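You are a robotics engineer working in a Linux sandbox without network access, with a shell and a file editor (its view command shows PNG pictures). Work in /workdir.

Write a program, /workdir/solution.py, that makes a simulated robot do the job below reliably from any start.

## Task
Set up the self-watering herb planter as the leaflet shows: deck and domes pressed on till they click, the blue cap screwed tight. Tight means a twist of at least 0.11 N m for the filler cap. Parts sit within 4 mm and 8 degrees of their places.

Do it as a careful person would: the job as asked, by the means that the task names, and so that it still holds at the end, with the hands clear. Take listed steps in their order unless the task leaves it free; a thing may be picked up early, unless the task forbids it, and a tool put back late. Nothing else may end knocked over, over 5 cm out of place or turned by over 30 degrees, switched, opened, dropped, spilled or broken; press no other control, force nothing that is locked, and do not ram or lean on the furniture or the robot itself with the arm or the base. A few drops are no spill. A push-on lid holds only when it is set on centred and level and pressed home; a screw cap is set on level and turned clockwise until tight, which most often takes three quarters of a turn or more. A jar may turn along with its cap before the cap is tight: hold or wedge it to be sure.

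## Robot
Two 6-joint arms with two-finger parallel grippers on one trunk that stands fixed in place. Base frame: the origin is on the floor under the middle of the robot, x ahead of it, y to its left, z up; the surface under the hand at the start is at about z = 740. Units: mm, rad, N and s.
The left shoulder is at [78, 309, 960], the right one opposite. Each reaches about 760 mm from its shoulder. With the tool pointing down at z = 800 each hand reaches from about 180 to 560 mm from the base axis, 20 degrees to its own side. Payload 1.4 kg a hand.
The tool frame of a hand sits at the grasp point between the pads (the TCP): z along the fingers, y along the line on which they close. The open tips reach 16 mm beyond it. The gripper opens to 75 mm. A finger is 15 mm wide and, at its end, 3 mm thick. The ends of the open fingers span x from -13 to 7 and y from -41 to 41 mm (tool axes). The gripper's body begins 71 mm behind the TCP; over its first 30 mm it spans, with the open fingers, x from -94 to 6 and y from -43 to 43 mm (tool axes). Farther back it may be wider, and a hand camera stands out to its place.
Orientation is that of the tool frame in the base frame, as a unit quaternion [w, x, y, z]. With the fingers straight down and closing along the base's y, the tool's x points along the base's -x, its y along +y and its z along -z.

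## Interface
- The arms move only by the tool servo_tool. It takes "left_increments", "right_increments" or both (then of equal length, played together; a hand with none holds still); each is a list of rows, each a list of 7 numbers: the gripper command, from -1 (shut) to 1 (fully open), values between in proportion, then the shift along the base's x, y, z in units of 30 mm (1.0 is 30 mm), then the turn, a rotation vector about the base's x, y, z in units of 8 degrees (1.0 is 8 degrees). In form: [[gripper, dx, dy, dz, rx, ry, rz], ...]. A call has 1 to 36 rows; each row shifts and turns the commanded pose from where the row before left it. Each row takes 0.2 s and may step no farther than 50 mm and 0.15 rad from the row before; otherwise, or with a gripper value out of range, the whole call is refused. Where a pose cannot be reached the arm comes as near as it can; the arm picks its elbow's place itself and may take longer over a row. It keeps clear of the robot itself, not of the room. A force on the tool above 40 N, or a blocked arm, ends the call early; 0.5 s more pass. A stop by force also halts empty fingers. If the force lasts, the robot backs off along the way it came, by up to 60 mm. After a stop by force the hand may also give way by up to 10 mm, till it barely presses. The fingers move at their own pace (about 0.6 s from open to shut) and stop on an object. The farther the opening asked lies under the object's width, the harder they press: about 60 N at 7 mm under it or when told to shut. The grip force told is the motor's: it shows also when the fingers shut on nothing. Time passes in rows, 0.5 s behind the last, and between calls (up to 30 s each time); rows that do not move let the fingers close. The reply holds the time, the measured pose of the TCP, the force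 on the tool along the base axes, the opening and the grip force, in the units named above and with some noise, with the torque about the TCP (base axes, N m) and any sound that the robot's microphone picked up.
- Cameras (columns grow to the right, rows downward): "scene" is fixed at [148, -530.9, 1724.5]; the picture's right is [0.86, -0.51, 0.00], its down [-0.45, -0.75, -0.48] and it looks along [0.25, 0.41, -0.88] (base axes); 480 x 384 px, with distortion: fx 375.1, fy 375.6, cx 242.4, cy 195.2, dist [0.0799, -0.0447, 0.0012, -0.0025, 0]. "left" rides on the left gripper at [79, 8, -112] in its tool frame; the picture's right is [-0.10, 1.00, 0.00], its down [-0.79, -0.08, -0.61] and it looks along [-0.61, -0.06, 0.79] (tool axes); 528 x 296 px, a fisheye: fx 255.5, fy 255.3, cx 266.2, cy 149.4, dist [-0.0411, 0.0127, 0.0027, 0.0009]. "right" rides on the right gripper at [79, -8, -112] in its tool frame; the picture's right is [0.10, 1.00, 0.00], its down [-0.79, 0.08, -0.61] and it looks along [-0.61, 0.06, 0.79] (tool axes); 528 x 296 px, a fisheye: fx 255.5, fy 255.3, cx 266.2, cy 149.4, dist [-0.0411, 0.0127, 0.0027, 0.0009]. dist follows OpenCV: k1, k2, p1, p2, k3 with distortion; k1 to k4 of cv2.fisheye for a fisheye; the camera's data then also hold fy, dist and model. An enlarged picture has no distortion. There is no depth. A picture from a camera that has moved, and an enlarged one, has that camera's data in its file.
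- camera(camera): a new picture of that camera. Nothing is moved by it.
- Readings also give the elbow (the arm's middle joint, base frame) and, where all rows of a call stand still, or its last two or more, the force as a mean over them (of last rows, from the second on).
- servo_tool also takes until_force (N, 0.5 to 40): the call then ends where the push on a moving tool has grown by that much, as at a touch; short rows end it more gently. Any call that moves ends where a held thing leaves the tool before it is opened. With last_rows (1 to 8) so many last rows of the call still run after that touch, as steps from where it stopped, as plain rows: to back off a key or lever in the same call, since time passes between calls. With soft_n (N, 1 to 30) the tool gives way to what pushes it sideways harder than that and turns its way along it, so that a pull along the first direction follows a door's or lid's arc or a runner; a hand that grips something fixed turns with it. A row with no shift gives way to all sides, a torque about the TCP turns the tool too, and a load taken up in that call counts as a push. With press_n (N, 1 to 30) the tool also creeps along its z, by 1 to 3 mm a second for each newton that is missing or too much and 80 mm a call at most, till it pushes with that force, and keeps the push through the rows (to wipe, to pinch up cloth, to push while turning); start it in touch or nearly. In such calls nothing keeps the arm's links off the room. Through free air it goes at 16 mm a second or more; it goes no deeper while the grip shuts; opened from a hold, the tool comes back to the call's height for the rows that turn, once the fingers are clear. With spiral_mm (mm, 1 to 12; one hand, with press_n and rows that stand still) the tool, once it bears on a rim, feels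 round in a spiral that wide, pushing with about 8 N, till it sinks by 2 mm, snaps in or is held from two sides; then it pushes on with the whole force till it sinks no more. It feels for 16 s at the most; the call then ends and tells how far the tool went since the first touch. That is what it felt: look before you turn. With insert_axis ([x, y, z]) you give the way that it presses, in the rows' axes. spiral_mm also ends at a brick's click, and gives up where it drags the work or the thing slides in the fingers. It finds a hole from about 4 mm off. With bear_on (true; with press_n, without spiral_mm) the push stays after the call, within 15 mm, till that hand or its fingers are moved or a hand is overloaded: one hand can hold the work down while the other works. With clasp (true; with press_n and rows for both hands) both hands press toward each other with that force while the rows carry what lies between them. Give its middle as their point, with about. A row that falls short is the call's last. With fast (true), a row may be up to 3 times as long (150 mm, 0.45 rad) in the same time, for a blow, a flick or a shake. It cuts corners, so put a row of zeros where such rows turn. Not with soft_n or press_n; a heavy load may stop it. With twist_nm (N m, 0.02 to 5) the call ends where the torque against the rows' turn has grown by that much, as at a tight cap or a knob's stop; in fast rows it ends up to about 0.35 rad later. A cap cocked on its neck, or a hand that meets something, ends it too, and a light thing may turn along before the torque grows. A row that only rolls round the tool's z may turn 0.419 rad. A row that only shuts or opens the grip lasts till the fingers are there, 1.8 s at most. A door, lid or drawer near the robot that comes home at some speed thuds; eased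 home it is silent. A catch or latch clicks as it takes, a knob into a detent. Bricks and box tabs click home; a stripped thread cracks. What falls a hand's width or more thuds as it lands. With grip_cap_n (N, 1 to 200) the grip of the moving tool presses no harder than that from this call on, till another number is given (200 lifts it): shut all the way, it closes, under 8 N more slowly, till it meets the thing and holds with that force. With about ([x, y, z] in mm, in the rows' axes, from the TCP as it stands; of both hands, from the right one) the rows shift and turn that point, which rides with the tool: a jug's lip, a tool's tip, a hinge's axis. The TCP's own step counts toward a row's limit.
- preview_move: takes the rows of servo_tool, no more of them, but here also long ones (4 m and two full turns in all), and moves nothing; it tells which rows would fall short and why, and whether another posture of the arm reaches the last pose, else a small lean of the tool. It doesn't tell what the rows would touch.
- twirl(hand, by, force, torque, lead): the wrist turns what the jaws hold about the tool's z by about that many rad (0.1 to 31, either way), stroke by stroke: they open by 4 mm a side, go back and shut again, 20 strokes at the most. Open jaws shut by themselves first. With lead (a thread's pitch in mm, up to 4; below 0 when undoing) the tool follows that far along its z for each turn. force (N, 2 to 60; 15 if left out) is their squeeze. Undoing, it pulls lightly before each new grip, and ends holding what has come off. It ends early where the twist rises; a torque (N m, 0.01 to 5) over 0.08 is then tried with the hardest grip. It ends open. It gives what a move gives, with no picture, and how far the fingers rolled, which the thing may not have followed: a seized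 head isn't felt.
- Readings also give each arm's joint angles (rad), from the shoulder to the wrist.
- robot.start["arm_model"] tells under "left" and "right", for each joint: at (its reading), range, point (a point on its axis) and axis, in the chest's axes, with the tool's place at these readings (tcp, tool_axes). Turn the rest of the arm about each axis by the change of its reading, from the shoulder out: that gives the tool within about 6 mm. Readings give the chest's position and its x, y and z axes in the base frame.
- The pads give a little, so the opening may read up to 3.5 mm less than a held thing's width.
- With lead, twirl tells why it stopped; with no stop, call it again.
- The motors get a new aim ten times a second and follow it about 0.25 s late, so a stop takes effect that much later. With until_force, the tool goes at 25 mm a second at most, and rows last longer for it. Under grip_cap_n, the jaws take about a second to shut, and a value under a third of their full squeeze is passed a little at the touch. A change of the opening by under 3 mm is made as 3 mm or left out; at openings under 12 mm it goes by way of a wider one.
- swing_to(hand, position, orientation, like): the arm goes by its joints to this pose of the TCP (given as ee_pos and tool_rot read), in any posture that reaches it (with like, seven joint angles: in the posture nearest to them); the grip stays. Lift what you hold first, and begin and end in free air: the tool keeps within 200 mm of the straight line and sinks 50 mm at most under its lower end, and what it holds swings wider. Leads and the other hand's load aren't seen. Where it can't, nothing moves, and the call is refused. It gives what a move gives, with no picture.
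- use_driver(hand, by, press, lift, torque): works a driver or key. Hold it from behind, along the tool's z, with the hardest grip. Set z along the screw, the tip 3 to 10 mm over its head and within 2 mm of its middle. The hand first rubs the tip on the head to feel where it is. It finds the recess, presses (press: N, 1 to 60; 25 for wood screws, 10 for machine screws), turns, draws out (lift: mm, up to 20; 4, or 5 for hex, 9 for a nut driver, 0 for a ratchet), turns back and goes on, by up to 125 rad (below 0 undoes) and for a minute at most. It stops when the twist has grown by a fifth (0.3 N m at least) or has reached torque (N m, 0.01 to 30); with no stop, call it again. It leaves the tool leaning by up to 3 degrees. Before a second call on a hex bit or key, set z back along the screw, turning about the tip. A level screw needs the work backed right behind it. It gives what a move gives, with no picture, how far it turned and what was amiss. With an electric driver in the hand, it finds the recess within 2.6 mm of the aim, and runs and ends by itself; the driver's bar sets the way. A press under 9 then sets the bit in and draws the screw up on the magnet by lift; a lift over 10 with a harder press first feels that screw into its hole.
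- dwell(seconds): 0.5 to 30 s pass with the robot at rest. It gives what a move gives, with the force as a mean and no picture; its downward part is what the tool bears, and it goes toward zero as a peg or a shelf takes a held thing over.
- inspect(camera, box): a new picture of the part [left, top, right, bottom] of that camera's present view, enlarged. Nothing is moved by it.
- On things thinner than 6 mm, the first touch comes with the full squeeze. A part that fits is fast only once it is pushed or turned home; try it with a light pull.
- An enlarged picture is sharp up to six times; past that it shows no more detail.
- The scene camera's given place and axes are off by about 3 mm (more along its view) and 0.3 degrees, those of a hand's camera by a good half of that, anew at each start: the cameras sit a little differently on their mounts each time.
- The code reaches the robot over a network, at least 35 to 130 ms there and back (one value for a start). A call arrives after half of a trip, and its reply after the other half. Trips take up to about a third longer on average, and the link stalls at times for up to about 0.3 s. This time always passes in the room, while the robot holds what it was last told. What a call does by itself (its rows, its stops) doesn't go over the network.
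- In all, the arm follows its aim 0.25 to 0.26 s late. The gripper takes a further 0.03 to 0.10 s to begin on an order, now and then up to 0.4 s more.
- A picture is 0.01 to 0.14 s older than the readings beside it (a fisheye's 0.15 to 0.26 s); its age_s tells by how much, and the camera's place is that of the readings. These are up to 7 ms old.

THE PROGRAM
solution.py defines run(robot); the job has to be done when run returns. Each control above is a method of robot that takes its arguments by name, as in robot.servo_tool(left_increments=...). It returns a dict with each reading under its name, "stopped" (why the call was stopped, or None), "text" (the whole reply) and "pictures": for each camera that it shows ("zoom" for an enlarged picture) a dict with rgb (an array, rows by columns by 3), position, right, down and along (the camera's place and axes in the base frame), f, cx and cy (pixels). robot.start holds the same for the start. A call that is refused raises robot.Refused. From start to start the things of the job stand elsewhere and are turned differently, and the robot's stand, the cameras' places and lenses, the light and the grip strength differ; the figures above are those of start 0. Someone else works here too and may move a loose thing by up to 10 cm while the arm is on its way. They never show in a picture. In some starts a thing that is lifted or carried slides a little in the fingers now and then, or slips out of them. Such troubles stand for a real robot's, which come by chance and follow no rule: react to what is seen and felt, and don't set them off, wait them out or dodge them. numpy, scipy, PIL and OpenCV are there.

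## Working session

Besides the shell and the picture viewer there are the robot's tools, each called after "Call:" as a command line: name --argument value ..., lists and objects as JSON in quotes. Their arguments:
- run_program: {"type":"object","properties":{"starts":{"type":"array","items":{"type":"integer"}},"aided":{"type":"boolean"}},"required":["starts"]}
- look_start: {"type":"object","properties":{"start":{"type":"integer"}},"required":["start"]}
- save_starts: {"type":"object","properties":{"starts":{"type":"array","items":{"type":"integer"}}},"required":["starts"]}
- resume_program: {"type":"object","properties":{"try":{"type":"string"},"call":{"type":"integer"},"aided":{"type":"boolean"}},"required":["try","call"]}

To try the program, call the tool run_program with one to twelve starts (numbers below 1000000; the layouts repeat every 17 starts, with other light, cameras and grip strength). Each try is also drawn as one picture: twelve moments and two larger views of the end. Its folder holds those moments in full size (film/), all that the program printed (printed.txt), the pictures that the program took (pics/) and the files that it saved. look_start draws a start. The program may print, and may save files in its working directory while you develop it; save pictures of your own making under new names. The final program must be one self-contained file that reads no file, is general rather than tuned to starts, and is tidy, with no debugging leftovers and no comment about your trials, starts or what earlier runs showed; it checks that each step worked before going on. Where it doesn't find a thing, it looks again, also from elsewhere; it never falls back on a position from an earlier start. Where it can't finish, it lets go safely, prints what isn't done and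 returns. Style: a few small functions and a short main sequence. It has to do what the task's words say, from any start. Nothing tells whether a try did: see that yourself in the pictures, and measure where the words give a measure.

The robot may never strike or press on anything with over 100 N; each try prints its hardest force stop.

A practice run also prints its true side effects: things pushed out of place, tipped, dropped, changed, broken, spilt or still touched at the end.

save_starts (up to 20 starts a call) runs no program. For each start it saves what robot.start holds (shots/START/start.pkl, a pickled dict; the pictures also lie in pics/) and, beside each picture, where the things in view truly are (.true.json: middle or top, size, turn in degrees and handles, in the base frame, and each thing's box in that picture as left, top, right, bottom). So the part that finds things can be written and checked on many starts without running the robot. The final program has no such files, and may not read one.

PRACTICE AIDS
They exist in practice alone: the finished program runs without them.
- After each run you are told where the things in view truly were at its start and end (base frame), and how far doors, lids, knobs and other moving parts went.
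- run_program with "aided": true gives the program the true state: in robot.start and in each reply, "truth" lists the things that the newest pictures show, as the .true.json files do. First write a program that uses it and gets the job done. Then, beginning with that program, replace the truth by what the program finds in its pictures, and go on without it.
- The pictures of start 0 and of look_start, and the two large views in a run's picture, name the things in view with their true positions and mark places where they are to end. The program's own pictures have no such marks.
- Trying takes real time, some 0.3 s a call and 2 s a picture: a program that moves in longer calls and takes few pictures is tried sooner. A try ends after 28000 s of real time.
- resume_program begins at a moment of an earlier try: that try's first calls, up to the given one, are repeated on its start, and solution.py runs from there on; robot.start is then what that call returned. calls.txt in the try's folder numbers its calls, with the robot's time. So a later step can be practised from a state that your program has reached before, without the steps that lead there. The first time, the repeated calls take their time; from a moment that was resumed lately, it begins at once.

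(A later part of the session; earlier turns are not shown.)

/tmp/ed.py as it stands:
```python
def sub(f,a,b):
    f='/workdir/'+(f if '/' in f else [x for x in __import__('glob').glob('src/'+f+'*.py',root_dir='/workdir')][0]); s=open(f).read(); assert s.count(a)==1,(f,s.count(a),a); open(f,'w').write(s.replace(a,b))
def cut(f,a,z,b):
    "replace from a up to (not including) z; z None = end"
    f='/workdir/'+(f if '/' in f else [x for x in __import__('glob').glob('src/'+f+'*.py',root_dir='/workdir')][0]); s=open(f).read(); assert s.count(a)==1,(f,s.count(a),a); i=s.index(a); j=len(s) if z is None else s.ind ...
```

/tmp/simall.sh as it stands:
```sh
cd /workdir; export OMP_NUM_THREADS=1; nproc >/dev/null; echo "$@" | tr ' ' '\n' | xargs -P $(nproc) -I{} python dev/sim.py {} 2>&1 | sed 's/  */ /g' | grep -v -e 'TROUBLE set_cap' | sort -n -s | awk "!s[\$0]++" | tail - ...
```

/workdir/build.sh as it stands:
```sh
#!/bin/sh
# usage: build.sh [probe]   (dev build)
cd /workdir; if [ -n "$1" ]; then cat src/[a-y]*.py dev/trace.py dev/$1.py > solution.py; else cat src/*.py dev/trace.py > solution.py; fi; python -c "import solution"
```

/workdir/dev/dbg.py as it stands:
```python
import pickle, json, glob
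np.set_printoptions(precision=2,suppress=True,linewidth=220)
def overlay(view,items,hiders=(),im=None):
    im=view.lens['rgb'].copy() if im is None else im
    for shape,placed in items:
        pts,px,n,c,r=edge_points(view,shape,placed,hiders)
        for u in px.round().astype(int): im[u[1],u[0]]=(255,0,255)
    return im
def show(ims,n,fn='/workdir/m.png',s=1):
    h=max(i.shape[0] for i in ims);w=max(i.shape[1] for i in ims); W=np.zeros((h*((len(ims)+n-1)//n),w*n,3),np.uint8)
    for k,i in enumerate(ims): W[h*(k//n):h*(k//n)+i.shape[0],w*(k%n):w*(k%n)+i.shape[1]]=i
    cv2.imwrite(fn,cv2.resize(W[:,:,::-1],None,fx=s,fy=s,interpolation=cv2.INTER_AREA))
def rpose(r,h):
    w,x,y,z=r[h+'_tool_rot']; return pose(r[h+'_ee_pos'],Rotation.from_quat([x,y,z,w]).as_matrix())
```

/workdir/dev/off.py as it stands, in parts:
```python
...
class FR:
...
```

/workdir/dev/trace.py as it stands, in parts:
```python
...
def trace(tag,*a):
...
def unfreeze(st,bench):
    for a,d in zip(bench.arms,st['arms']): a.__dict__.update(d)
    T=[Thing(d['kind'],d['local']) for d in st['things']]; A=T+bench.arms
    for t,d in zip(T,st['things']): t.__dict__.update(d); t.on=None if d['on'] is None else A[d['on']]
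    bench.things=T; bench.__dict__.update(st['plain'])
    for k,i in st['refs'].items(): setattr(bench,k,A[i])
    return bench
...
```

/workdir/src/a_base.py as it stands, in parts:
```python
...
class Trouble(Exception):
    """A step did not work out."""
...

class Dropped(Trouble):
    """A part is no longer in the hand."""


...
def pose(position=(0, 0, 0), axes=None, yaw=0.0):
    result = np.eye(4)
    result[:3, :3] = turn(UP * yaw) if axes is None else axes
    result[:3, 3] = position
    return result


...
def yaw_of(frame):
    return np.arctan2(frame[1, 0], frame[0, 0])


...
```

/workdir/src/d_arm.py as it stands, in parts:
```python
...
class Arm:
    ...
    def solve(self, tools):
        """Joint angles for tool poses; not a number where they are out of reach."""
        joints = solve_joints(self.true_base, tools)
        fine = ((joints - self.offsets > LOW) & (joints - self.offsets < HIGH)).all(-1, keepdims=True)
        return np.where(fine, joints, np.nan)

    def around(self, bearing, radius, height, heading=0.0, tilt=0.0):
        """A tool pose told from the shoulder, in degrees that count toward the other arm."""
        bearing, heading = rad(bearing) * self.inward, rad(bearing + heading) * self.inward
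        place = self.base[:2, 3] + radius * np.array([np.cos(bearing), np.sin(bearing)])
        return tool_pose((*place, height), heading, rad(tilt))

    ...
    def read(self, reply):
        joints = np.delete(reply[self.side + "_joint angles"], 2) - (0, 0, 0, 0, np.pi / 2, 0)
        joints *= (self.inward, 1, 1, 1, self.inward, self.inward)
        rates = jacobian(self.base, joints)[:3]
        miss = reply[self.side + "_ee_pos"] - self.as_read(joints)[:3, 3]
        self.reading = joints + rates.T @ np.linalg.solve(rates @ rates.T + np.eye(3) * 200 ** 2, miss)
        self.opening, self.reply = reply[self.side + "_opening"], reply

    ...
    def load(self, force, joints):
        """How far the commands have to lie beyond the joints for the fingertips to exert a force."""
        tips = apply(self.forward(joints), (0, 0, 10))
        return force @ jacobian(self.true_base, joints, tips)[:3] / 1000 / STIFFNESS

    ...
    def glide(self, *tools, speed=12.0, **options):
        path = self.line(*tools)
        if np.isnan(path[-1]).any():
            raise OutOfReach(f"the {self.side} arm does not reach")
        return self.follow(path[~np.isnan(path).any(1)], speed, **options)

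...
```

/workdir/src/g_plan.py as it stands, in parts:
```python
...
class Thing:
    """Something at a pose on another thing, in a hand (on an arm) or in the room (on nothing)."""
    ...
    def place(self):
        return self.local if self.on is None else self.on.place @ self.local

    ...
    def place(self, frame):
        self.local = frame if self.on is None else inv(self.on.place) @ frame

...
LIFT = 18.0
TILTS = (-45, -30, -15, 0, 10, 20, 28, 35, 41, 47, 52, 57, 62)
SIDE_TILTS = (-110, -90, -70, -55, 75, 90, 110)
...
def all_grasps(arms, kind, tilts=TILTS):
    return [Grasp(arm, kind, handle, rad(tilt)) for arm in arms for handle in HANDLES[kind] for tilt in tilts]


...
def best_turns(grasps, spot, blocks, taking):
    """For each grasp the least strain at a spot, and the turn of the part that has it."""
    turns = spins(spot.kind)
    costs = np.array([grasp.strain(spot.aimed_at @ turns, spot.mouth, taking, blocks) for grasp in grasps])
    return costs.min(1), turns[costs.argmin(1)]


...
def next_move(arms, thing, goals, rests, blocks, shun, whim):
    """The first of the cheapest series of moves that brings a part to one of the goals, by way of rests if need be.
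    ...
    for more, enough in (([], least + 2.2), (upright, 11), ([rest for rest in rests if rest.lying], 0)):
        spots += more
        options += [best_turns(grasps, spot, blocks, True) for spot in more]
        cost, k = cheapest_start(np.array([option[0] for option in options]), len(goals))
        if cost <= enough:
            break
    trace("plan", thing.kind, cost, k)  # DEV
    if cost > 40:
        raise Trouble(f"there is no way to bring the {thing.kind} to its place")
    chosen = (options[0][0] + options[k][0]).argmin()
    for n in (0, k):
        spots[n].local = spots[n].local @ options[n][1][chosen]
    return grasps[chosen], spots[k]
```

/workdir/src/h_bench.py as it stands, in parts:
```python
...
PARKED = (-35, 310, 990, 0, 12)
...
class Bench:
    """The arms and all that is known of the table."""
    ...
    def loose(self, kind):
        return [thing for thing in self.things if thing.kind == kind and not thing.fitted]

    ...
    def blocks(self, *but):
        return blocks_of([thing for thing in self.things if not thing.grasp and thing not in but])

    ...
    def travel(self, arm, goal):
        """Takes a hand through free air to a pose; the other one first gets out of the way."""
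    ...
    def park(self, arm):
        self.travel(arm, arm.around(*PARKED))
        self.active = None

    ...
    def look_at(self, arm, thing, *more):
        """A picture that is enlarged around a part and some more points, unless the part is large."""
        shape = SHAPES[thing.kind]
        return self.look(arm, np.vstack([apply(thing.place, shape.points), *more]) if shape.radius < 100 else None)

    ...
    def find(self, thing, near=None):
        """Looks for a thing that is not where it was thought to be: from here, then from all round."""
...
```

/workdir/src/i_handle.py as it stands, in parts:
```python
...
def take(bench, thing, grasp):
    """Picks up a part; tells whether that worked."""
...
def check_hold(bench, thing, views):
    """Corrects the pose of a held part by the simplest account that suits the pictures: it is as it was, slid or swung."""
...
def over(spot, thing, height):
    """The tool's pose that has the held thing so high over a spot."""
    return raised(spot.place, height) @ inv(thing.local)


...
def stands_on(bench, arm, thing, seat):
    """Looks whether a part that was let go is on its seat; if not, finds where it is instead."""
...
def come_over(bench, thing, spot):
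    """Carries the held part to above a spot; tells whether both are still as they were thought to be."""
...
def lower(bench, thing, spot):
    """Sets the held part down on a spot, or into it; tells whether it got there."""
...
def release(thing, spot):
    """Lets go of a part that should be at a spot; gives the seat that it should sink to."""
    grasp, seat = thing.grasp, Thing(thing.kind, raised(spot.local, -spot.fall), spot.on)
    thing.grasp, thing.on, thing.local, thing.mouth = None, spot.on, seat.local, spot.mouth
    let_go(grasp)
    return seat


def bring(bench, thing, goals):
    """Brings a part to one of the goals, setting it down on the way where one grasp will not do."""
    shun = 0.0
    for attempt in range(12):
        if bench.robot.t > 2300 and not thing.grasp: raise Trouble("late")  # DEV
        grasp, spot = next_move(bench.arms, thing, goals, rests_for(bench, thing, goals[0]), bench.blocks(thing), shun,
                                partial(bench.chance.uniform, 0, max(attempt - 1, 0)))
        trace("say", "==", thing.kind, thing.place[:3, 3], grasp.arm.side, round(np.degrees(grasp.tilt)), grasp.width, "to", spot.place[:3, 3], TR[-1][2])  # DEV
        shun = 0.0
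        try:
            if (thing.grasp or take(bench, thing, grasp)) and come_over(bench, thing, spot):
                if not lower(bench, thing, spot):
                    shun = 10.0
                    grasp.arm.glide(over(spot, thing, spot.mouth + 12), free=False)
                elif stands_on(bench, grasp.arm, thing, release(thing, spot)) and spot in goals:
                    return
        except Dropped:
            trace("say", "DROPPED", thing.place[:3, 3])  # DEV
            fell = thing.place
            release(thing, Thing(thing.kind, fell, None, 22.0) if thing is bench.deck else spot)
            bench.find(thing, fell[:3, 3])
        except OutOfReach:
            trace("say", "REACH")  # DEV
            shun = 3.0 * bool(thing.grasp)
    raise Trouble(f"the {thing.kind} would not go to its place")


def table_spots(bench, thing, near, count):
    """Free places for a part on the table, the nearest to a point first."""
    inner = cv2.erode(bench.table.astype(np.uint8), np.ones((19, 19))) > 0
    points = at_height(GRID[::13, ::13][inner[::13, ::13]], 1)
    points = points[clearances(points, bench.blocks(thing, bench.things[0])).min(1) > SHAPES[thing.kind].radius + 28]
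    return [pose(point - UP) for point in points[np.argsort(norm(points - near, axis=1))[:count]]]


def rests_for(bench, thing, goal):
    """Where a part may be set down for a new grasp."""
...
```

View /workdir/runs/024_start100/film.png

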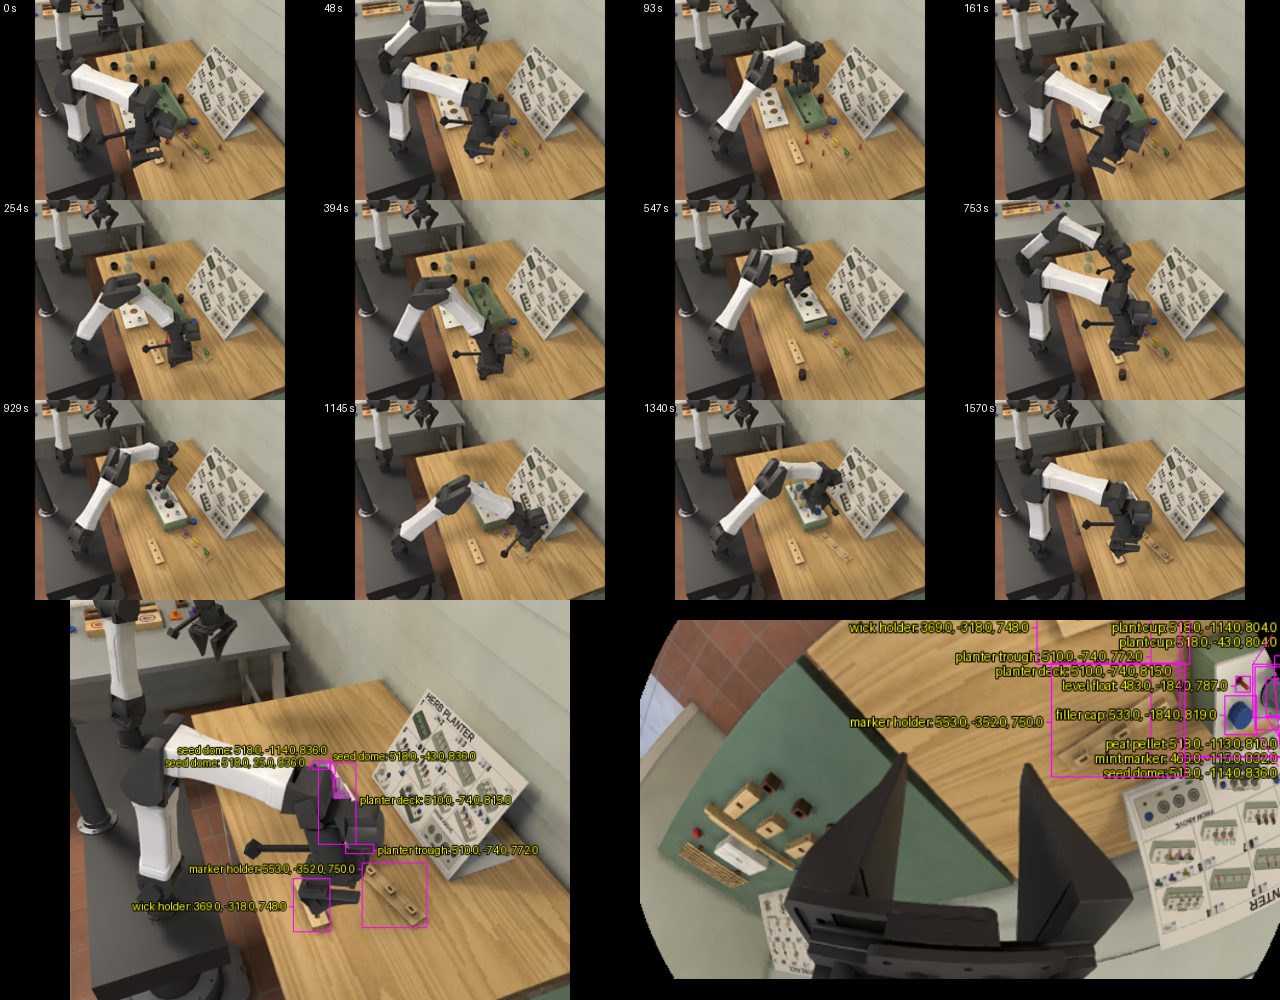

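View /workdir/runs/024_start101/film.png

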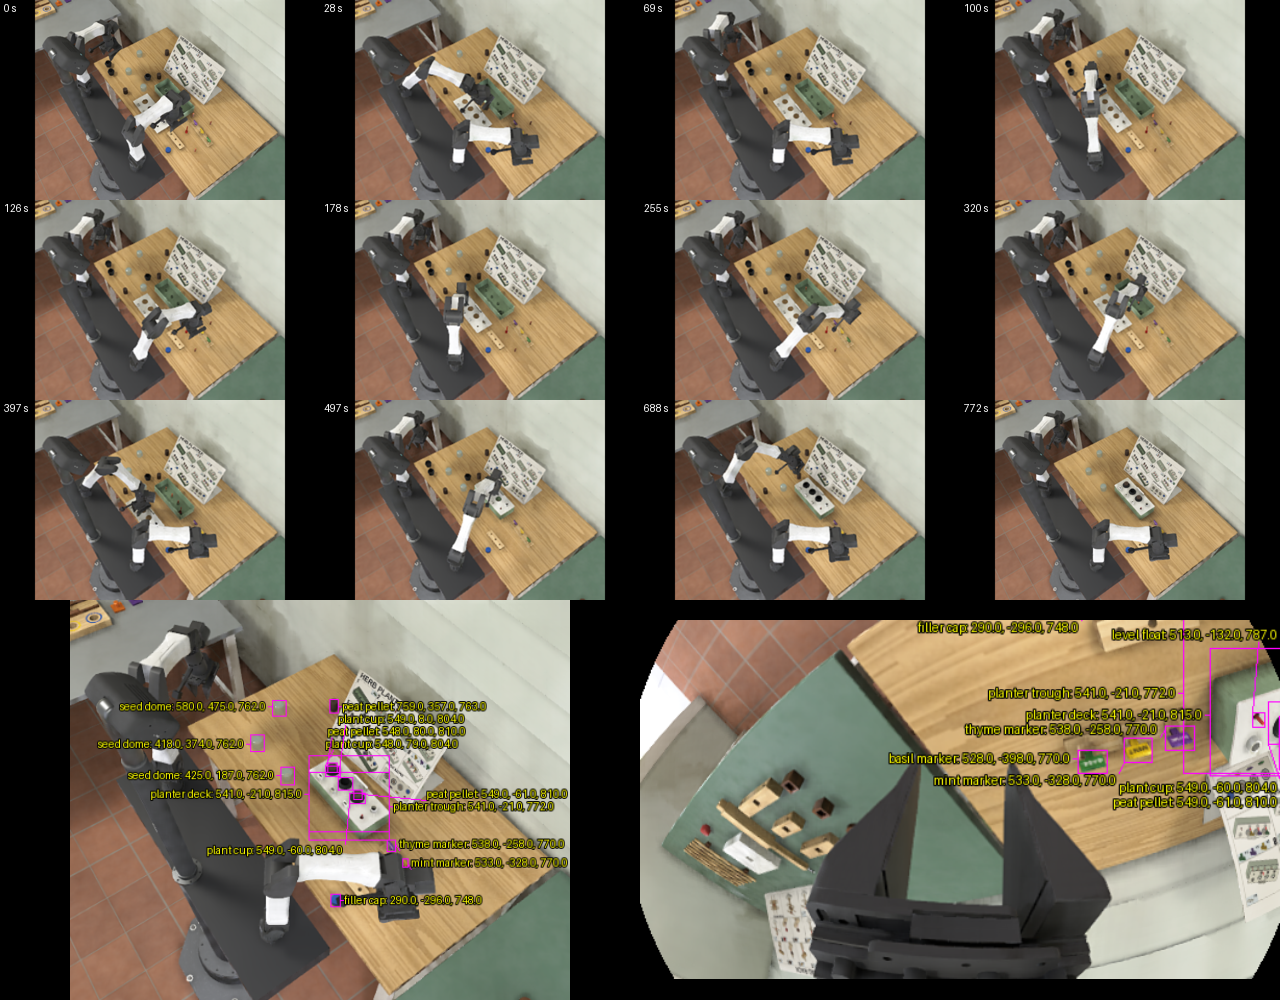

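```bash
cd /workdir && cp solution.py dev/final_024.py && ls runs/024_start101 runs/024_start101/film && ls runs/024_start101/pics | wc -l && tail -30 runs/024_start101/calls.txt | cut -c1-200; cat dev/off.py
```

```text
runs/024_start101:
calls.txt
film
film.png
pics
printed.txt
solution.py

runs/024_start101/film:
00_0s.png
01_28s.png
02_69s.png
03_100s.png
04_126s.png
05_178s.png
06_255s.png
07_320s.png
08_397s.png
09_497s.png
10_688s.png
11_772s.png
292
430 721.4 s inspect
431 722.5 s swing_to
432 726.9 s servo_tool
433 727.6 s swing_to
434 733.6 s servo_tool
435 733.7 s camera
436 733.8 s inspect
437 736.9 s servo_tool
438 736.9 s inspect
439 739.0 s servo_tool
440 740.8 s servo_tool
441 743.3 s servo_tool
442 744.1 s swing_to
443 748.3 s servo_tool
444 748.4 s camera
445 748.4 s inspect
446 751.5 s servo_tool
447 751.5 s camera
448 751.6 s inspect
449 753.9 s servo_tool
450 755.8 s servo_tool
451 758.8 s servo_tool
452 761.6 s servo_tool
453 762.4 s swing_to
454 763.4 s servo_tool
455 766.1 s servo_tool
456 766.2 s camera
457 766.3 s inspect
458 767.3 s swing_to
459 771.7 s servo_tool
import sys,re,ast
for f in sorted(__import__('glob').glob('/workdir/src/[a-y]*.py')): exec(compile(open(f).read(),f,'exec'))
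exec(open('/workdir/dev/trace.py').read()); exec(open('/workdir/dev/dbg.py').read())
class FR:
    start=pickle.load(open('/workdir/shots/0/start.pkl','rb'))
KIND={'planter trough':'trough','planter deck':'deck','clay wick':'wick','plant cup':'cup','peat pellet':'pellet','seed dome':'dome','level float':'float','basil marker':'basil','mint marker':'mint','thyme marker':'thyme','filler cap':'cap'}
def truth(s):
    t=json.load(open(f'/workdir/shots/{s%17}/pics/000_scene.true.json'))['things']
    return [(KIND[x['name']],pose((*x['centre'][:2],x['foot_top_z'][0]),yaw=rad(x['yaw']))) for x in t]
def stream(f):
    with open(f,'rb') as h:
        while h.peek(1): yield pickle.load(h)
def views(run,s):
    arms={h:Arm(FR,h,[]) for h in HANDS}; out=[]; wood=None
    for t in (pickle.load(open(f'/workdir/runs/{run}_start{s}/trace.pkl','rb')) if int(run)<17 else [('view',*x) for x in stream(f'/workdir/runs/{run}_start{s}/views.pkl')]):
        if t[0]=='view':
            a=arms[t[1]]; a.mount=t[4]; v=View(t[5],wood); wood=v.wood; out.append((a,t[2]-t[3],v))
    return list(arms.values()),out
S11=(0,19,3,22,7,26,10,28,32)
def caled(s,run='011'):
    arms,L=views(run,s); P,C=pickle.load(open(f'/tmp/cal{s}.pkl','rb'))
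    for a,c in zip(arms,C): a.offsets,a.mount,a.true_base=c
    for a,q,v in L: v.camera=a.forward(q+a.offsets)@a.mount; v.hiders=own_fingers(a.mount,OPEN)
    return arms,[v for a,q,v in L],P
def sights(run,s):
    P=list(stream(f'/workdir/runs/{run}_start{s}/pics.pkl')); P=P[0] if int(run)<17 else P; out=[]; V={}
    def view(n):
        if len(V)>6: V.clear()
        if n not in V:
            l,w,c=P[n]; V[n]=View(dict(l,rgb=cv2.imdecode(l['rgb'],1)),w,True); V[n].camera=c; V[n].n=n
        return V[n]
    class S:
        views=property(lambda self:[view(n) for n in self.ns])
        hiders=property(lambda self:[((FINGER_PIECES+[PALM] if k=='f' else SHAPES[k].covers)[i],f) for (k,i),f in self.h])
    for t in pickle.load(open(f'/workdir/runs/{run}_start{s}/trace.pkl','rb')):
        if t[0]=='sighted':
            o=S(); _,o.ns,o.kind,o.guess,o.seen,o.share,o.h,o.doubt,o.span,o.slide=t; o.n=o.ns[0]; out.append(o)
    return out
def loaded(s):
    P,L=pickle.load(open(f'/workdir/dev/cal/{s}.pkl','rb')); V=[]
    for l,w,c,m in L:
        v=View(dict(l,rgb=cv2.imdecode(l['rgb'],1)),w,True); v.camera=c; v.hiders=own_fingers(m,OPEN); V.append(v)
    return P,V
S20=(0,19,3,22,7,26,10,28,32,34,35,36,37,38,40,42,43,44,48,49)
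```

```bash
cd /workdir && ./build.sh && ls runs/021_start84 && grep -n -E '^== pellet' runs/021_start84/log.txt runs/018_start67/log.txt runs/017_*/log.txt | grep -E '\[7[0-9][0-9]' | cut -c1-200; cat > /tmp/p16.py <<'E'
exec(open('/workdir/dev/off.py').read()); exec(open('/workdir/src/z_main.py').read())
class R: start=FR.start
for run_,s in (('021',84),('018',67)):
  try: st=pickle.load(open(f'/workdir/runs/{run_}_start{s}/snap_pellets.pkl','rb'))
  except Exception as e: print(e); continue
  b=unfreeze(st,Bench(R))
  p=max(b.loose('pellet'),key=lambda t:t.place[0,3]); print(p.place[:3,3],[ (t.place[:3,3],np.degrees(yaw_of(t.place))) for t in b.things if t.kind in('leaflet','room')], b.arms[0].offsets*57, b.arms[0].true_base[:3,3])
  G=all_grasps(b.arms[:1],'pellet',TILTS+(66,70))
  c,t=best_turns(G,p,b.blocks(p),True); c0,_=best_turns(G,p,b.blocks(p)[:3],True)
  for g,x,x0,tt in zip(G,c,c0,t):
    if np.isfinite(x0): print(round(np.degrees(g.tilt)),g.short,round(x,1),round(x0,1),np.degrees(yaw_of(p.place@tt)), g.arm.solve(p.place@tt@g.hold).round(2).tolist())
E
OMP_NUM_THREADS=1 python /tmp/p16.py
```

```text
calls.txt
film
film.png
log.txt
pics
pics.pkl
printed.txt
snap_cap.pkl
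snap_cups.pkl
snap_deck.pkl
snap_domes.pkl
snap_finding.pkl
snap_float.pkl
snap_markers.pkl
snap_pellets.pkl
snap_wicks.pkl
solution.py
trace.pkl
views.pkl
runs/021_start84/log.txt:255:== pellet [792. 348. 740.] left 62 32 to [544. 220. 740.] 6.7
runs/017_start54/log.txt:287:== pellet [744. 496. 740.] left 57 32 to [492. 376. 740.] 5.03
[792. 348. 740.] [(array([ 14.85,  -7.43, 740.  ]), np.float64(0.0)), (array([688.,  28., 740.]), np.float64(-85.0))] [ 0.33 -0.01  0.52 -5.28  2.03 -6.17] [ 60.   300.   960.91]
66 False 28.9 28.9 0.0 [0.08, 1.43, 0.72, -0.15, 0.08, 0.02]
70 False 75.5 75.5 0.0 [0.08, 1.41, 0.83, -0.31, 0.08, 0.01]
62 True 6.7 6.7 0.0 [0.08, 1.48, 0.54, 0.06, 0.08, 0.03]
66 True 3.1 3.1 0.0 [0.08, 1.41, 0.73, -0.14, 0.08, 0.02]
70 True 45.9 45.9 0.0 [0.08, 1.39, 0.84, -0.3, 0.08, 0.02]
[Errno 2] No such file or directory: '/workdir/runs/018_start67/snap_pellets.pkl'
```

```bash
cd /workdir && sed -i 's/^TILTS = (-45, -30, -15, 0, 10, 20, 28, 35, 41, 47, 52, 57, 62)$/TILTS = (-45, -30, -15, 0, 10, 20, 28, 35, 41, 47, 52, 57, 61, 64, 66, 68)/' src/g_plan.py && cat > /tmp/p16.py <<'E'
exec(open('/workdir/dev/off.py').read()); exec(open('/workdir/src/z_main.py').read())
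class R: start=FR.start
st=pickle.load(open(f'/workdir/runs/021_start84/snap_pellets.pkl','rb'))
for kind in ('pellet','cup','dome','wick','cap','float'):
  o=kind
  for dx in range(-60,30,5):
    b=unfreeze(st,Bench(R))
    p=max(b.loose('pellet'),key=lambda t:t.place[0,3]); p.local=pose((dx,0,0))@p.local; p.kind=kind
    G=all_grasps(b.arms[:1],kind)
    c,t=best_turns(G,p,b.blocks(p),True); k=c.argmin()
    o+=f' {792+dx}:{round(np.degrees(G[k].tilt))}{"s"*G[k].short}/{c[k]:.0f}'
  print(o)
E
OMP_NUM_THREADS=1 python /tmp/p16.py; python - <<'E'
import json,numpy as np
for s in range(17):
    t=json.load(open(f'/workdir/shots/{s}/pics/000_scene.true.json'))['things']
    r=[(round(min(np.hypot(x['centre'][0]-60,x['centre'][1]-y) for y in(300,-300))),x['name']) for x in t]
    print(s,sorted(r)[-3:])
E
```

```text
pellet 732:57/1 737:57/1 742:57/1 747:57/1 752:57/1 757:57/1 762:61/1 767:61/1 772:61/1 777:64s/2 782:64s/2 787:66s/2 792:66s/3 797:66s/5 802:68s/25 807:-45/inf 812:-45/inf 817:-45/inf
cup 732:57/1 737:57/1 742:57/1 747:61/1 752:61/1 757:61/1 762:61/1 767:61/1 772:61/1 777:61/2 782:64/2 787:64/2 792:64/4 797:66/16 802:68/40 807:-45/inf 812:-45/inf 817:-45/inf
dome 732:52/1 737:52/1 742:52/1 747:52/1 752:57s/1 757:57s/1 762:57s/1 767:61s/2 772:61s/2 777:61s/2 782:61s/3 787:61s/6 792:64s/28 797:66s/52 802:68s/77 807:-45/inf 812:-45/inf 817:-45/inf
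wick 732:52/1 737:57/1 742:57/1 747:57/1 752:57/1 757:57/1 762:57/1 767:61s/2 772:61s/2 777:61s/2 782:61s/3 787:61s/5 792:64s/15 797:66s/39 802:68s/64 807:-45/inf 812:-45/inf 817:-45/inf
cap 732:52s/1 737:52s/1 742:52s/2 747:52s/2 752:52s/3 757:52s/4 762:57s/19 767:57s/20 772:57s/22 777:61s/67 782:61s/68 787:61s/71 792:64s/107 797:66s/134 802:68s/160 807:-45/inf 812:-45/inf 817:-45/inf
float 732:57/1 737:57/1 742:61/1 747:61/1 752:61/1 757:64/1 762:64/1 767:66/1 772:68/1 777:68/1 782:68/1 787:68/1 792:68/1 797:68/2 802:68/4 807:-45/inf 812:-45/inf 817:-45/inf
0 [(549, 'planter trough'), (580, 'peat pellet'), (604, 'clay wick')]
1 [(541, 'planter trough'), (559, 'plant cup'), (707, 'clay wick')]
2 [(558, 'peat pellet'), (627, 'plant cup'), (633, 'peat pellet')]
3 [(572, 'plant cup'), (598, 'plant cup'), (701, 'peat pellet')]
4 [(531, 'planter trough'), (550, 'peat pellet'), (643, 'peat pellet')]
5 [(572, 'peat pellet'), (590, 'planter trough'), (645, 'clay wick')]
6 [(549, 'planter trough'), (550, 'seed dome'), (596, 'plant cup')]
7 [(613, 'thyme marker'), (618, 'mint marker'), (630, 'basil marker')]
8 [(544, 'plant cup'), (614, 'seed dome'), (657, 'clay wick')]
9 [(609, 'peat pellet'), (671, 'seed dome'), (696, 'plant cup')]
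10 [(569, 'seed dome'), (596, 'peat pellet'), (637, 'peat pellet')]
11 [(582, 'thyme marker'), (595, 'clay wick'), (687, 'plant cup')]
12 [(577, 'basil marker'), (584, 'mint marker'), (599, 'thyme marker')]
13 [(535, 'thyme marker'), (636, 'clay wick'), (663, 'peat pellet')]
14 [(491, 'clay wick'), (541, 'planter trough'), (573, 'peat pellet')]
15 [(556, 'plant cup'), (605, 'clay wick'), (612, 'peat pellet')]
16 [(555, 'planter trough'), (567, 'clay wick'), (701, 'peat pellet')]
```

```bash
cd /workdir && sed -n 1,24p runs/021_start84/log.txt | cut -c1-150; sed -n 255,285p runs/021_start84/log.txt | cut -c1-200; python - <<'E'
import json
for x in json.load(open(f'/workdir/shots/16/pics/000_scene.true.json'))['things']: print(x['name'],x['centre'])
E
```

```text
##### finding the parts call 0 t 0 cpu 1
holder [ 384. -272.] 2.76
   stock thyme [ 552. -268.] 8.8
   stock dome [448. 180.] 8.2
   stock mint [ 548. -336.] 8.0
   stock basil [ 544. -404.] 5.9
   stock dome [608. 468.] 5.9
   stock dome [444. 368.] 5.4
   stock cup [528. 240.] 5.2
   stock wick [ 644. -324.] 4.1
   stock cap [ 308. -304.] 4.0
   stock pellet [596. 196.] 3.8
   stock pellet [328. 224.] 3.7
   stock cup [356. 520.] 3.2
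   stock float [ 480. -272.] 3.2
   stock wick [ 440. -408.] 3.1
   stock pellet [792. 348.] 2.8
   stock cup [336. 436.] 2.4
   stock wick [ 592. -204.] 2.1
##### wicks call 96 t 132 cpu 24
== wick [ 592. -204.  740.] right 35 10 to [569.3  70.2 746. ] 3.36
      ~0 wick 1.00 [-1.   1.5 -1.6 -0.6 -0.5  0. ]
      ~1 wick 0.99 [-1.2  0.5  1.5  0.2 -0.6  0. ]
spot wick [-2.6 -1.4 -0.1  0.9 -0.8  0. ]
== pellet [792. 348. 740.] left 62 32 to [544. 220. 740.] 6.7
      ~102 pellet 1.00 [-2.   5.3  5.3  0.2 -0.3  0. ]
      ~103 pellet 1.00 [-1.   0.6  2.2  0.3 -0.4  0. ]
spot pellet [-3.   6.   7.6  0.5 -0.7 -0. ]
      ~104 pellet 0.76 [ 1.  -3.4  1.   0.2  0.2 -0. ]
  at 0 [ 3.1 -3.8  0.7]
  grip 30.2 19.0 [-0.4 -0.   1.8]
      ~105 pellet 0.37 [ 0.6  0.3 -0.1 -0.3  0.9  0. ]
      ~105 pellet 0.66 [ 3.5  0.7  2.6  0.7 -0.1  0. ]
      ~105 pellet 0.64 [ 4.3  0.8  2.8  1.  -0.6  0. ]
      ~105 pellet 0.37 [ 0.6  0.3 -0.1 -0.3  0.9  0. ]
      ~105 pellet 0.80 [  8.8   0.4   2.7  -0.3 -13.8   0.6]
  held [ -7.    2.2   8.3  -1.4 -13.8   1.1]
== pellet [538.5 221.3 762.8] left 48 32 to [570.6  -0.  799.5] 1.94
      ~106 pellet 0.83 [-0.2  0.   0.1 -0.  -0.   0. ]
      ~107 planter 0.89 [-1.2  0.2  2.5  1.1 -0.   0.4]
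      ~107 planter 0.82 [-0.7  0.1  0.6  0.3  0.1  0. ]
  held [ 0.1  0.  -0.2  0.  -0.  -0. ]
      ~108 pellet 0.73 [-0.2 -0.  -0.  -0.1 -0.2 -0. ]
      ~109 planter 0.87 [-1.  -1.5 -0.2 -0.2 -0.  -0.1]
      ~108 cup 1.00 [ 0.8  0.2  0.5 -0.2  0.1  0. ]
  over [ 0.6 -0.6 30.7] 0.33
  in [ 1.3 -0.5 16.5] 0.58
  down [ -1.7  -0.6 -10. ] 1.48
      ~110 planter 0.94 [ 2.5 -0.6 -0.1 -0.  -0.3 -0.2]
      ~111 pellet 0.99 [ 1.2 -0.7 -1.3  0.   0.2  0. ]
  left [ 1.2 -0.7 -1.3] 0.15
##### domes call 444 t 722 cpu 52
== dome [448. 180. 740.] left 28 48 to [570.   71.3 815.8] 1.76
      ~112 dome 0.96 [-1.2 -0.7  0.4  0.2 -0.1  0. ]
      ~113 dome 0.88 [-1.4  0.7  1.2  0.   0.  -0. ]
planter trough [540.0, -21.0, 772.0]
clay wick [572.0, -196.0, 760.0]
plant cup [502.0, 244.0, 761.0]
peat pellet [574.0, 203.0, 763.0]
basil marker [528.0, -398.0, 770.0]
clay wick [423.0, -398.0, 760.0]
plant cup [330.0, 519.0, 761.0]
peat pellet [303.0, 231.0, 763.0]
thyme marker [538.0, -258.0, 770.0]
clay wick [627.0, -310.0, 760.0]
plant cup [308.0, 439.0, 761.0]
peat pellet [759.0, 356.0, 763.0]
mint marker [533.0, -328.0, 770.0]
level float [462.0, -264.0, 781.0]
planter deck [361.0, -15.0, 757.0]
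seed dome [418.0, 374.0, 762.0]
```

```bash
cd /workdir && grep -c REACH runs/02*/log.txt runs/018*/log.txt | grep -v ':0'; grep -B6 -A4 REACH runs/021*/log.txt | cut -c1-220 | head -60; cat dev/an.py
```

```text
runs/021_start85/log.txt:1
runs/021_start87/log.txt:1
runs/018_start67/log.txt:5
runs/018_start72/log.txt:1
runs/021_start85/log.txt-  at 0 [ 1.9 -2.   1. ]
runs/021_start85/log.txt-  grip 35.3 45.5 [ 1.7 -0.5  1.6]
runs/021_start85/log.txt-      ~182 thyme 0.95 [-0.6  0.9  1.7  2.6  1.1  0.4]
runs/021_start85/log.txt-      ~183 planter 0.96 [-0.4 -3.8  1.3  0.7  0.1 -0.5]
runs/021_start85/log.txt-      ~183 planter 0.90 [-0.2  0.4  0.1  0.1 -0.1 -0.2]
runs/021_start85/log.txt-  held [ 0.3  1.7  0.8 -2.3 -1.8  1.4]
runs/021_start85/log.txt:REACH
runs/021_start85/log.txt-== thyme [485.2  86.5 861.8] right 45 36 to [487.8  10.7 810.8] 2.99
runs/021_start85/log.txt-      ~184 thyme 0.93 [-0.   0.   0.   0.3  0.   0.3]
runs/021_start85/log.txt-      ~185 planter 0.98 [ 2.   1.7  0.7  0.8 -0.1  0.3]
runs/021_start85/log.txt-      ~185 planter 0.95 [-0.4 -0.2  0.2 -0.1 -0.2 -0.1]
--
runs/021_start87/log.txt-      ~163 mint 0.40 [ 0. -0. -0.  0. -0.  0.]
runs/021_start87/log.txt-      ~163 mint 0.45 [-0.  -0.  -0.   0.   0.1 -0. ]
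runs/021_start87/log.txt-      ~163 mint 0.45 [-0.  -0.  -0.   0.   0.1 -0. ]
runs/021_start87/log.txt-      ~163 mint 0.65 [-0.3 10.1  1.6 17.3 -0.1 -0.4]
runs/021_start87/log.txt-      ~164 planter 0.88 [ 0.8  0.1  0.6  0.1 -0.1 -0.3]
runs/021_start87/log.txt-  seen [8.6 0.5 2. ] 17.5
runs/021_start87/log.txt:REACH
runs/021_start87/log.txt-TROUBLE set_markers there is no way to bring the mint to its place
# anomalies only; usage: an.py run starts...
import sys,subprocess,re,glob
for s in sys.argv[2:] or sorted((f.split('start')[1] for f in glob.glob(f'/workdir/runs/{sys.argv[1]}_start*')),key=int):
    L=subprocess.run(['python','/workdir/dev/lg.py',sys.argv[1],s],capture_output=True,text=True).stdout.split('\n'); print('---',s)
    for l in L:
        l=l.replace(' <heard: snap>',' SNAP').replace('stopped in row','row').replace('(hand): the ','')
        l=re.sub(r' ~\d+cu\.\d+(?= S)','',l)
        if l.startswith('press') and l.count(' b')==1 and '<' not in l and 'SNAP' in l and '{' not in l: continue
        if l.startswith('screw'): print(re.sub(r' a\(.*?\)| g3[345]\.\d','',l)[:600]); continue
        if l.count(' I(')>1 or l.count(' a(')>2 or any(x in l for x in('{','<','U#','press')) or (l and ' L#' not in l):
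            l=re.sub(r' ~\d+\w\w\.\d+ ~(\d+\w\w\.\d+) \{held not seen\}',r' ?\1',l)
            print(l if len(l)<330 else l[:230]+' … '+l[-95:])
```

```bash
cd /workdir && python - <<'E'
exec(open('/tmp/ed.py').read())
sub('a','''class Dropped(Trouble):''','''class NoWay(Trouble):
    """No series of moves brings a part to its place, as things seem to stand."""


class Dropped(Trouble):''')
sub('g','''        raise Trouble(f"there is no way to bring the {thing.kind} to its place")''','''        raise NoWay''')
cut('i','def bring(','def table_spots','''def look_again(bench, thing):
    """Takes a new look at a part: in free air if it is held, else where it stands."""
    if thing.grasp:
        bench.park(thing.on)
        bench.active = thing.on
        check_hold(bench, thing, [bench.look_at(thing.on, thing)])
    else:
        bench.find(thing)


def bring(bench, thing, goals):
    """Brings a part to one of the goals, setting it down on the way where one grasp will not do."""
    shun = 0.0
    for attempt in range(12):
        if bench.robot.t > 2300 and not thing.grasp: raise Trouble("late")  # DEV
        try:
            grasp, spot = next_move(bench.arms, thing, goals, rests_for(bench, thing, goals[0]), bench.blocks(thing),
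                                    shun, partial(bench.chance.uniform, 0, max(attempt - 1, 0)))
            trace("say", "==", thing.kind, thing.place[:3, 3], grasp.arm.side, round(np.degrees(grasp.tilt)), grasp.width, "to", spot.place[:3, 3], TR[-1][2])  # DEV
            shun = 0.0
            if (thing.grasp or take(bench, thing, grasp)) and come_over(bench, thing, spot):
                if not lower(bench, thing, spot):
                    shun = 10.0
                    grasp.arm.glide(over(spot, thing, spot.mouth + 12), free=False)
                elif stands_on(bench, grasp.arm, thing, release(thing, spot)) and spot in goals:
                    return
        except Dropped:
            trace("say", "DROPPED", thing.place[:3, 3])  # DEV
            fell = thing.place
            release(thing, Thing(thing.kind, fell, None, 22.0) if thing is bench.deck else spot)
            bench.find(thing, fell[:3, 3])
        except OutOfReach:
            trace("say", "REACH")  # DEV
            shun = 3.0 * bool(thing.grasp)
        except NoWay:
            trace("say", "NOWAY", TR[-1][2])  # DEV
            look_again(bench, thing)
    raise Trouble(f"the {thing.kind} would not go to its place")


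''')
E
grep -n "active" src/*.py
```

```text
src/h_bench.py:23:        self.trough = self.deck = self.wood = self.active = self.deck_home = None
src/h_bench.py:44:        if self.active not in (arm, None):
src/h_bench.py:45:            self.park(self.active)
src/h_bench.py:46:        self.active = arm
src/h_bench.py:55:        self.active = None
src/h_bench.py:80:            yield self.active, self.look(self.active)
src/h_bench.py:81:        for arm in sorted(self.arms, key=lambda arm: arm is not self.active):
src/i_handle.py:215:        bench.active = thing.on
src/z_main.py:108:    if bench.active:
src/z_main.py:109:        bench.park(bench.active)
```

```bash
cd /workdir && python - <<'E'
exec(open('/tmp/ed.py').read())
sub('i','''        bench.park(thing.on)
        bench.active = thing.on
''','''        bench.travel(thing.on, thing.on.around(*PARKED))
''')
E
./build.sh && timeout 560 sh /tmp/simall.sh 0 1 2 3 9 11 13 16 | cut -c1-420
```

```text
0 wiR35(3.3) wiL28 wiR35 wiR28 flR28 deL0 deL20 prL28 cuL28 cuL28 cuL35 peL28 peL35 peL35 doL28 prL28 doL28 prL28 doL35 prR35 baR35(3.1) baL28 thR35(3.1) thL28 miR35 caR28 1.8/80/False scR35 | t 931 calls 421 pics 238 cpu 26
Traceback (most recent call last):
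 File "/workdir/dev/sim.py", line 50, in <module>
 try: run(R)
 ~~~^^^
 File "<string>", line 122, in run
 File "<string>", line 67, in guarded
 File "<string>", line 83, in set_cap
 File "<string>", line 10, in fit
 File "/workdir/src/h_bench.py", line 173, in find
 if self.discover_oblong(view, thing) if thing.kind in OBLONGS else self.discover(arm, view, thing):
 ~~~~~~~~~~~~~^^^^^^^^^^^^^^^^^^
 File "/workdir/src/h_bench.py", line 197, in discover
 score = evidence(view, kind, FLAT_BULK if kind in MARKERS else BULK[kind], floors)
 File "/workdir/src/f_parts.py", line 42, in evidence
 middles, mask, wood = at_height(GRID, floor + (low + high) / 2), view.mask(kind), view.mask("wood")
 ^^^^^^^^^
AttributeError: 'V' object has no attribute 'mask'
1 wiR10 wiL20 wiR57(6.6) wiL20 wiR28 flR20 deL20 prL20 cuL28 cuL28 cuL35 peL28 peL28 peL35 doL20 prL20 doL28 prL28 doL35 prR28 baR28 baL28 thR41 miR28 caR28 2.1/80/False scR35 | t 903 calls 405 pics 229 cpu 35
2 wiR35 wiR10 wiL20 wiL35 flL28 deL0 deL20 prL20 cuL28 cuL41(3.6) cuL20 peL35 peL28 peL41 doL28 prL28 doL-30(3.4) way -2.7 prL20 doL28 prL20 miR47(4.6) miL41 thL47(4.0) baR47 caR28(4.5) caL20 1.7/100/True scL20 | t 940 calls 411 pics 232 cpu 62
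3 wiR28 wiR28 wiL28 flR0 flL28 deL0(5.0) deL-15(4.0) way -8.5 deL20 prL20 cuL35 cuL35 cuL28 peL28 peL35 peL61(5.0) peL28 doL28 prR28 doL35 prR20 doL28 prL20 miR52(3.6) thR41 baR28 caR47(3.3) 1.7/100/False scL28 | t 955 calls 418 pics 226 cpu 35
9 wiR35 wiR28 wiR20 flR10 deR0 deR20 prR20 cuL28 cuL57(4.5) cuR28 cuL0 cuR28 peL41 peL35 peL35 doL47 prR20 doL35 prR28 doL28 prL28 baR35 thR28 miR20 caR28 2.1/80/False scR35 | t 905 calls 408 pics 221 cpu 31
11 wiR35(5.3) wiL20 wiL20 wiR28 flR20 deL10 prL20 cuL20 cuL57(4.3) cuL28 cuL28 peL28 peL20 peL28 doL28 prL20 doL28 prL20 doL35 prL28 baR28 baL28 thR41 miR28 | t 733 calls 339 pics 200 cpu 31
13 wiR28(3.4) wiL20 wiR35 wiR41(3.6) flR20 deL10 prL20 cuL20 cuL28 cuL28 peL28 peL28 peL47 doL20 prL20 doL28 prL20 doL35 prR28 baR28 baL28 thR35 miR28 caR28 2.0/80/False scR35 | t 859 calls 387 pics 222 cpu 39
16 wiR35 wiR35 wiR28 flR20 deL20 prR28 cuL28 cuL35 cuL35 peL28 peR35 peL57(4.9) peL35 doL28 prL28 doL41 prR28 doL35 prL35 baR41 thR28 miR20 | t 699 calls 317 pics 182 cpu 21
```

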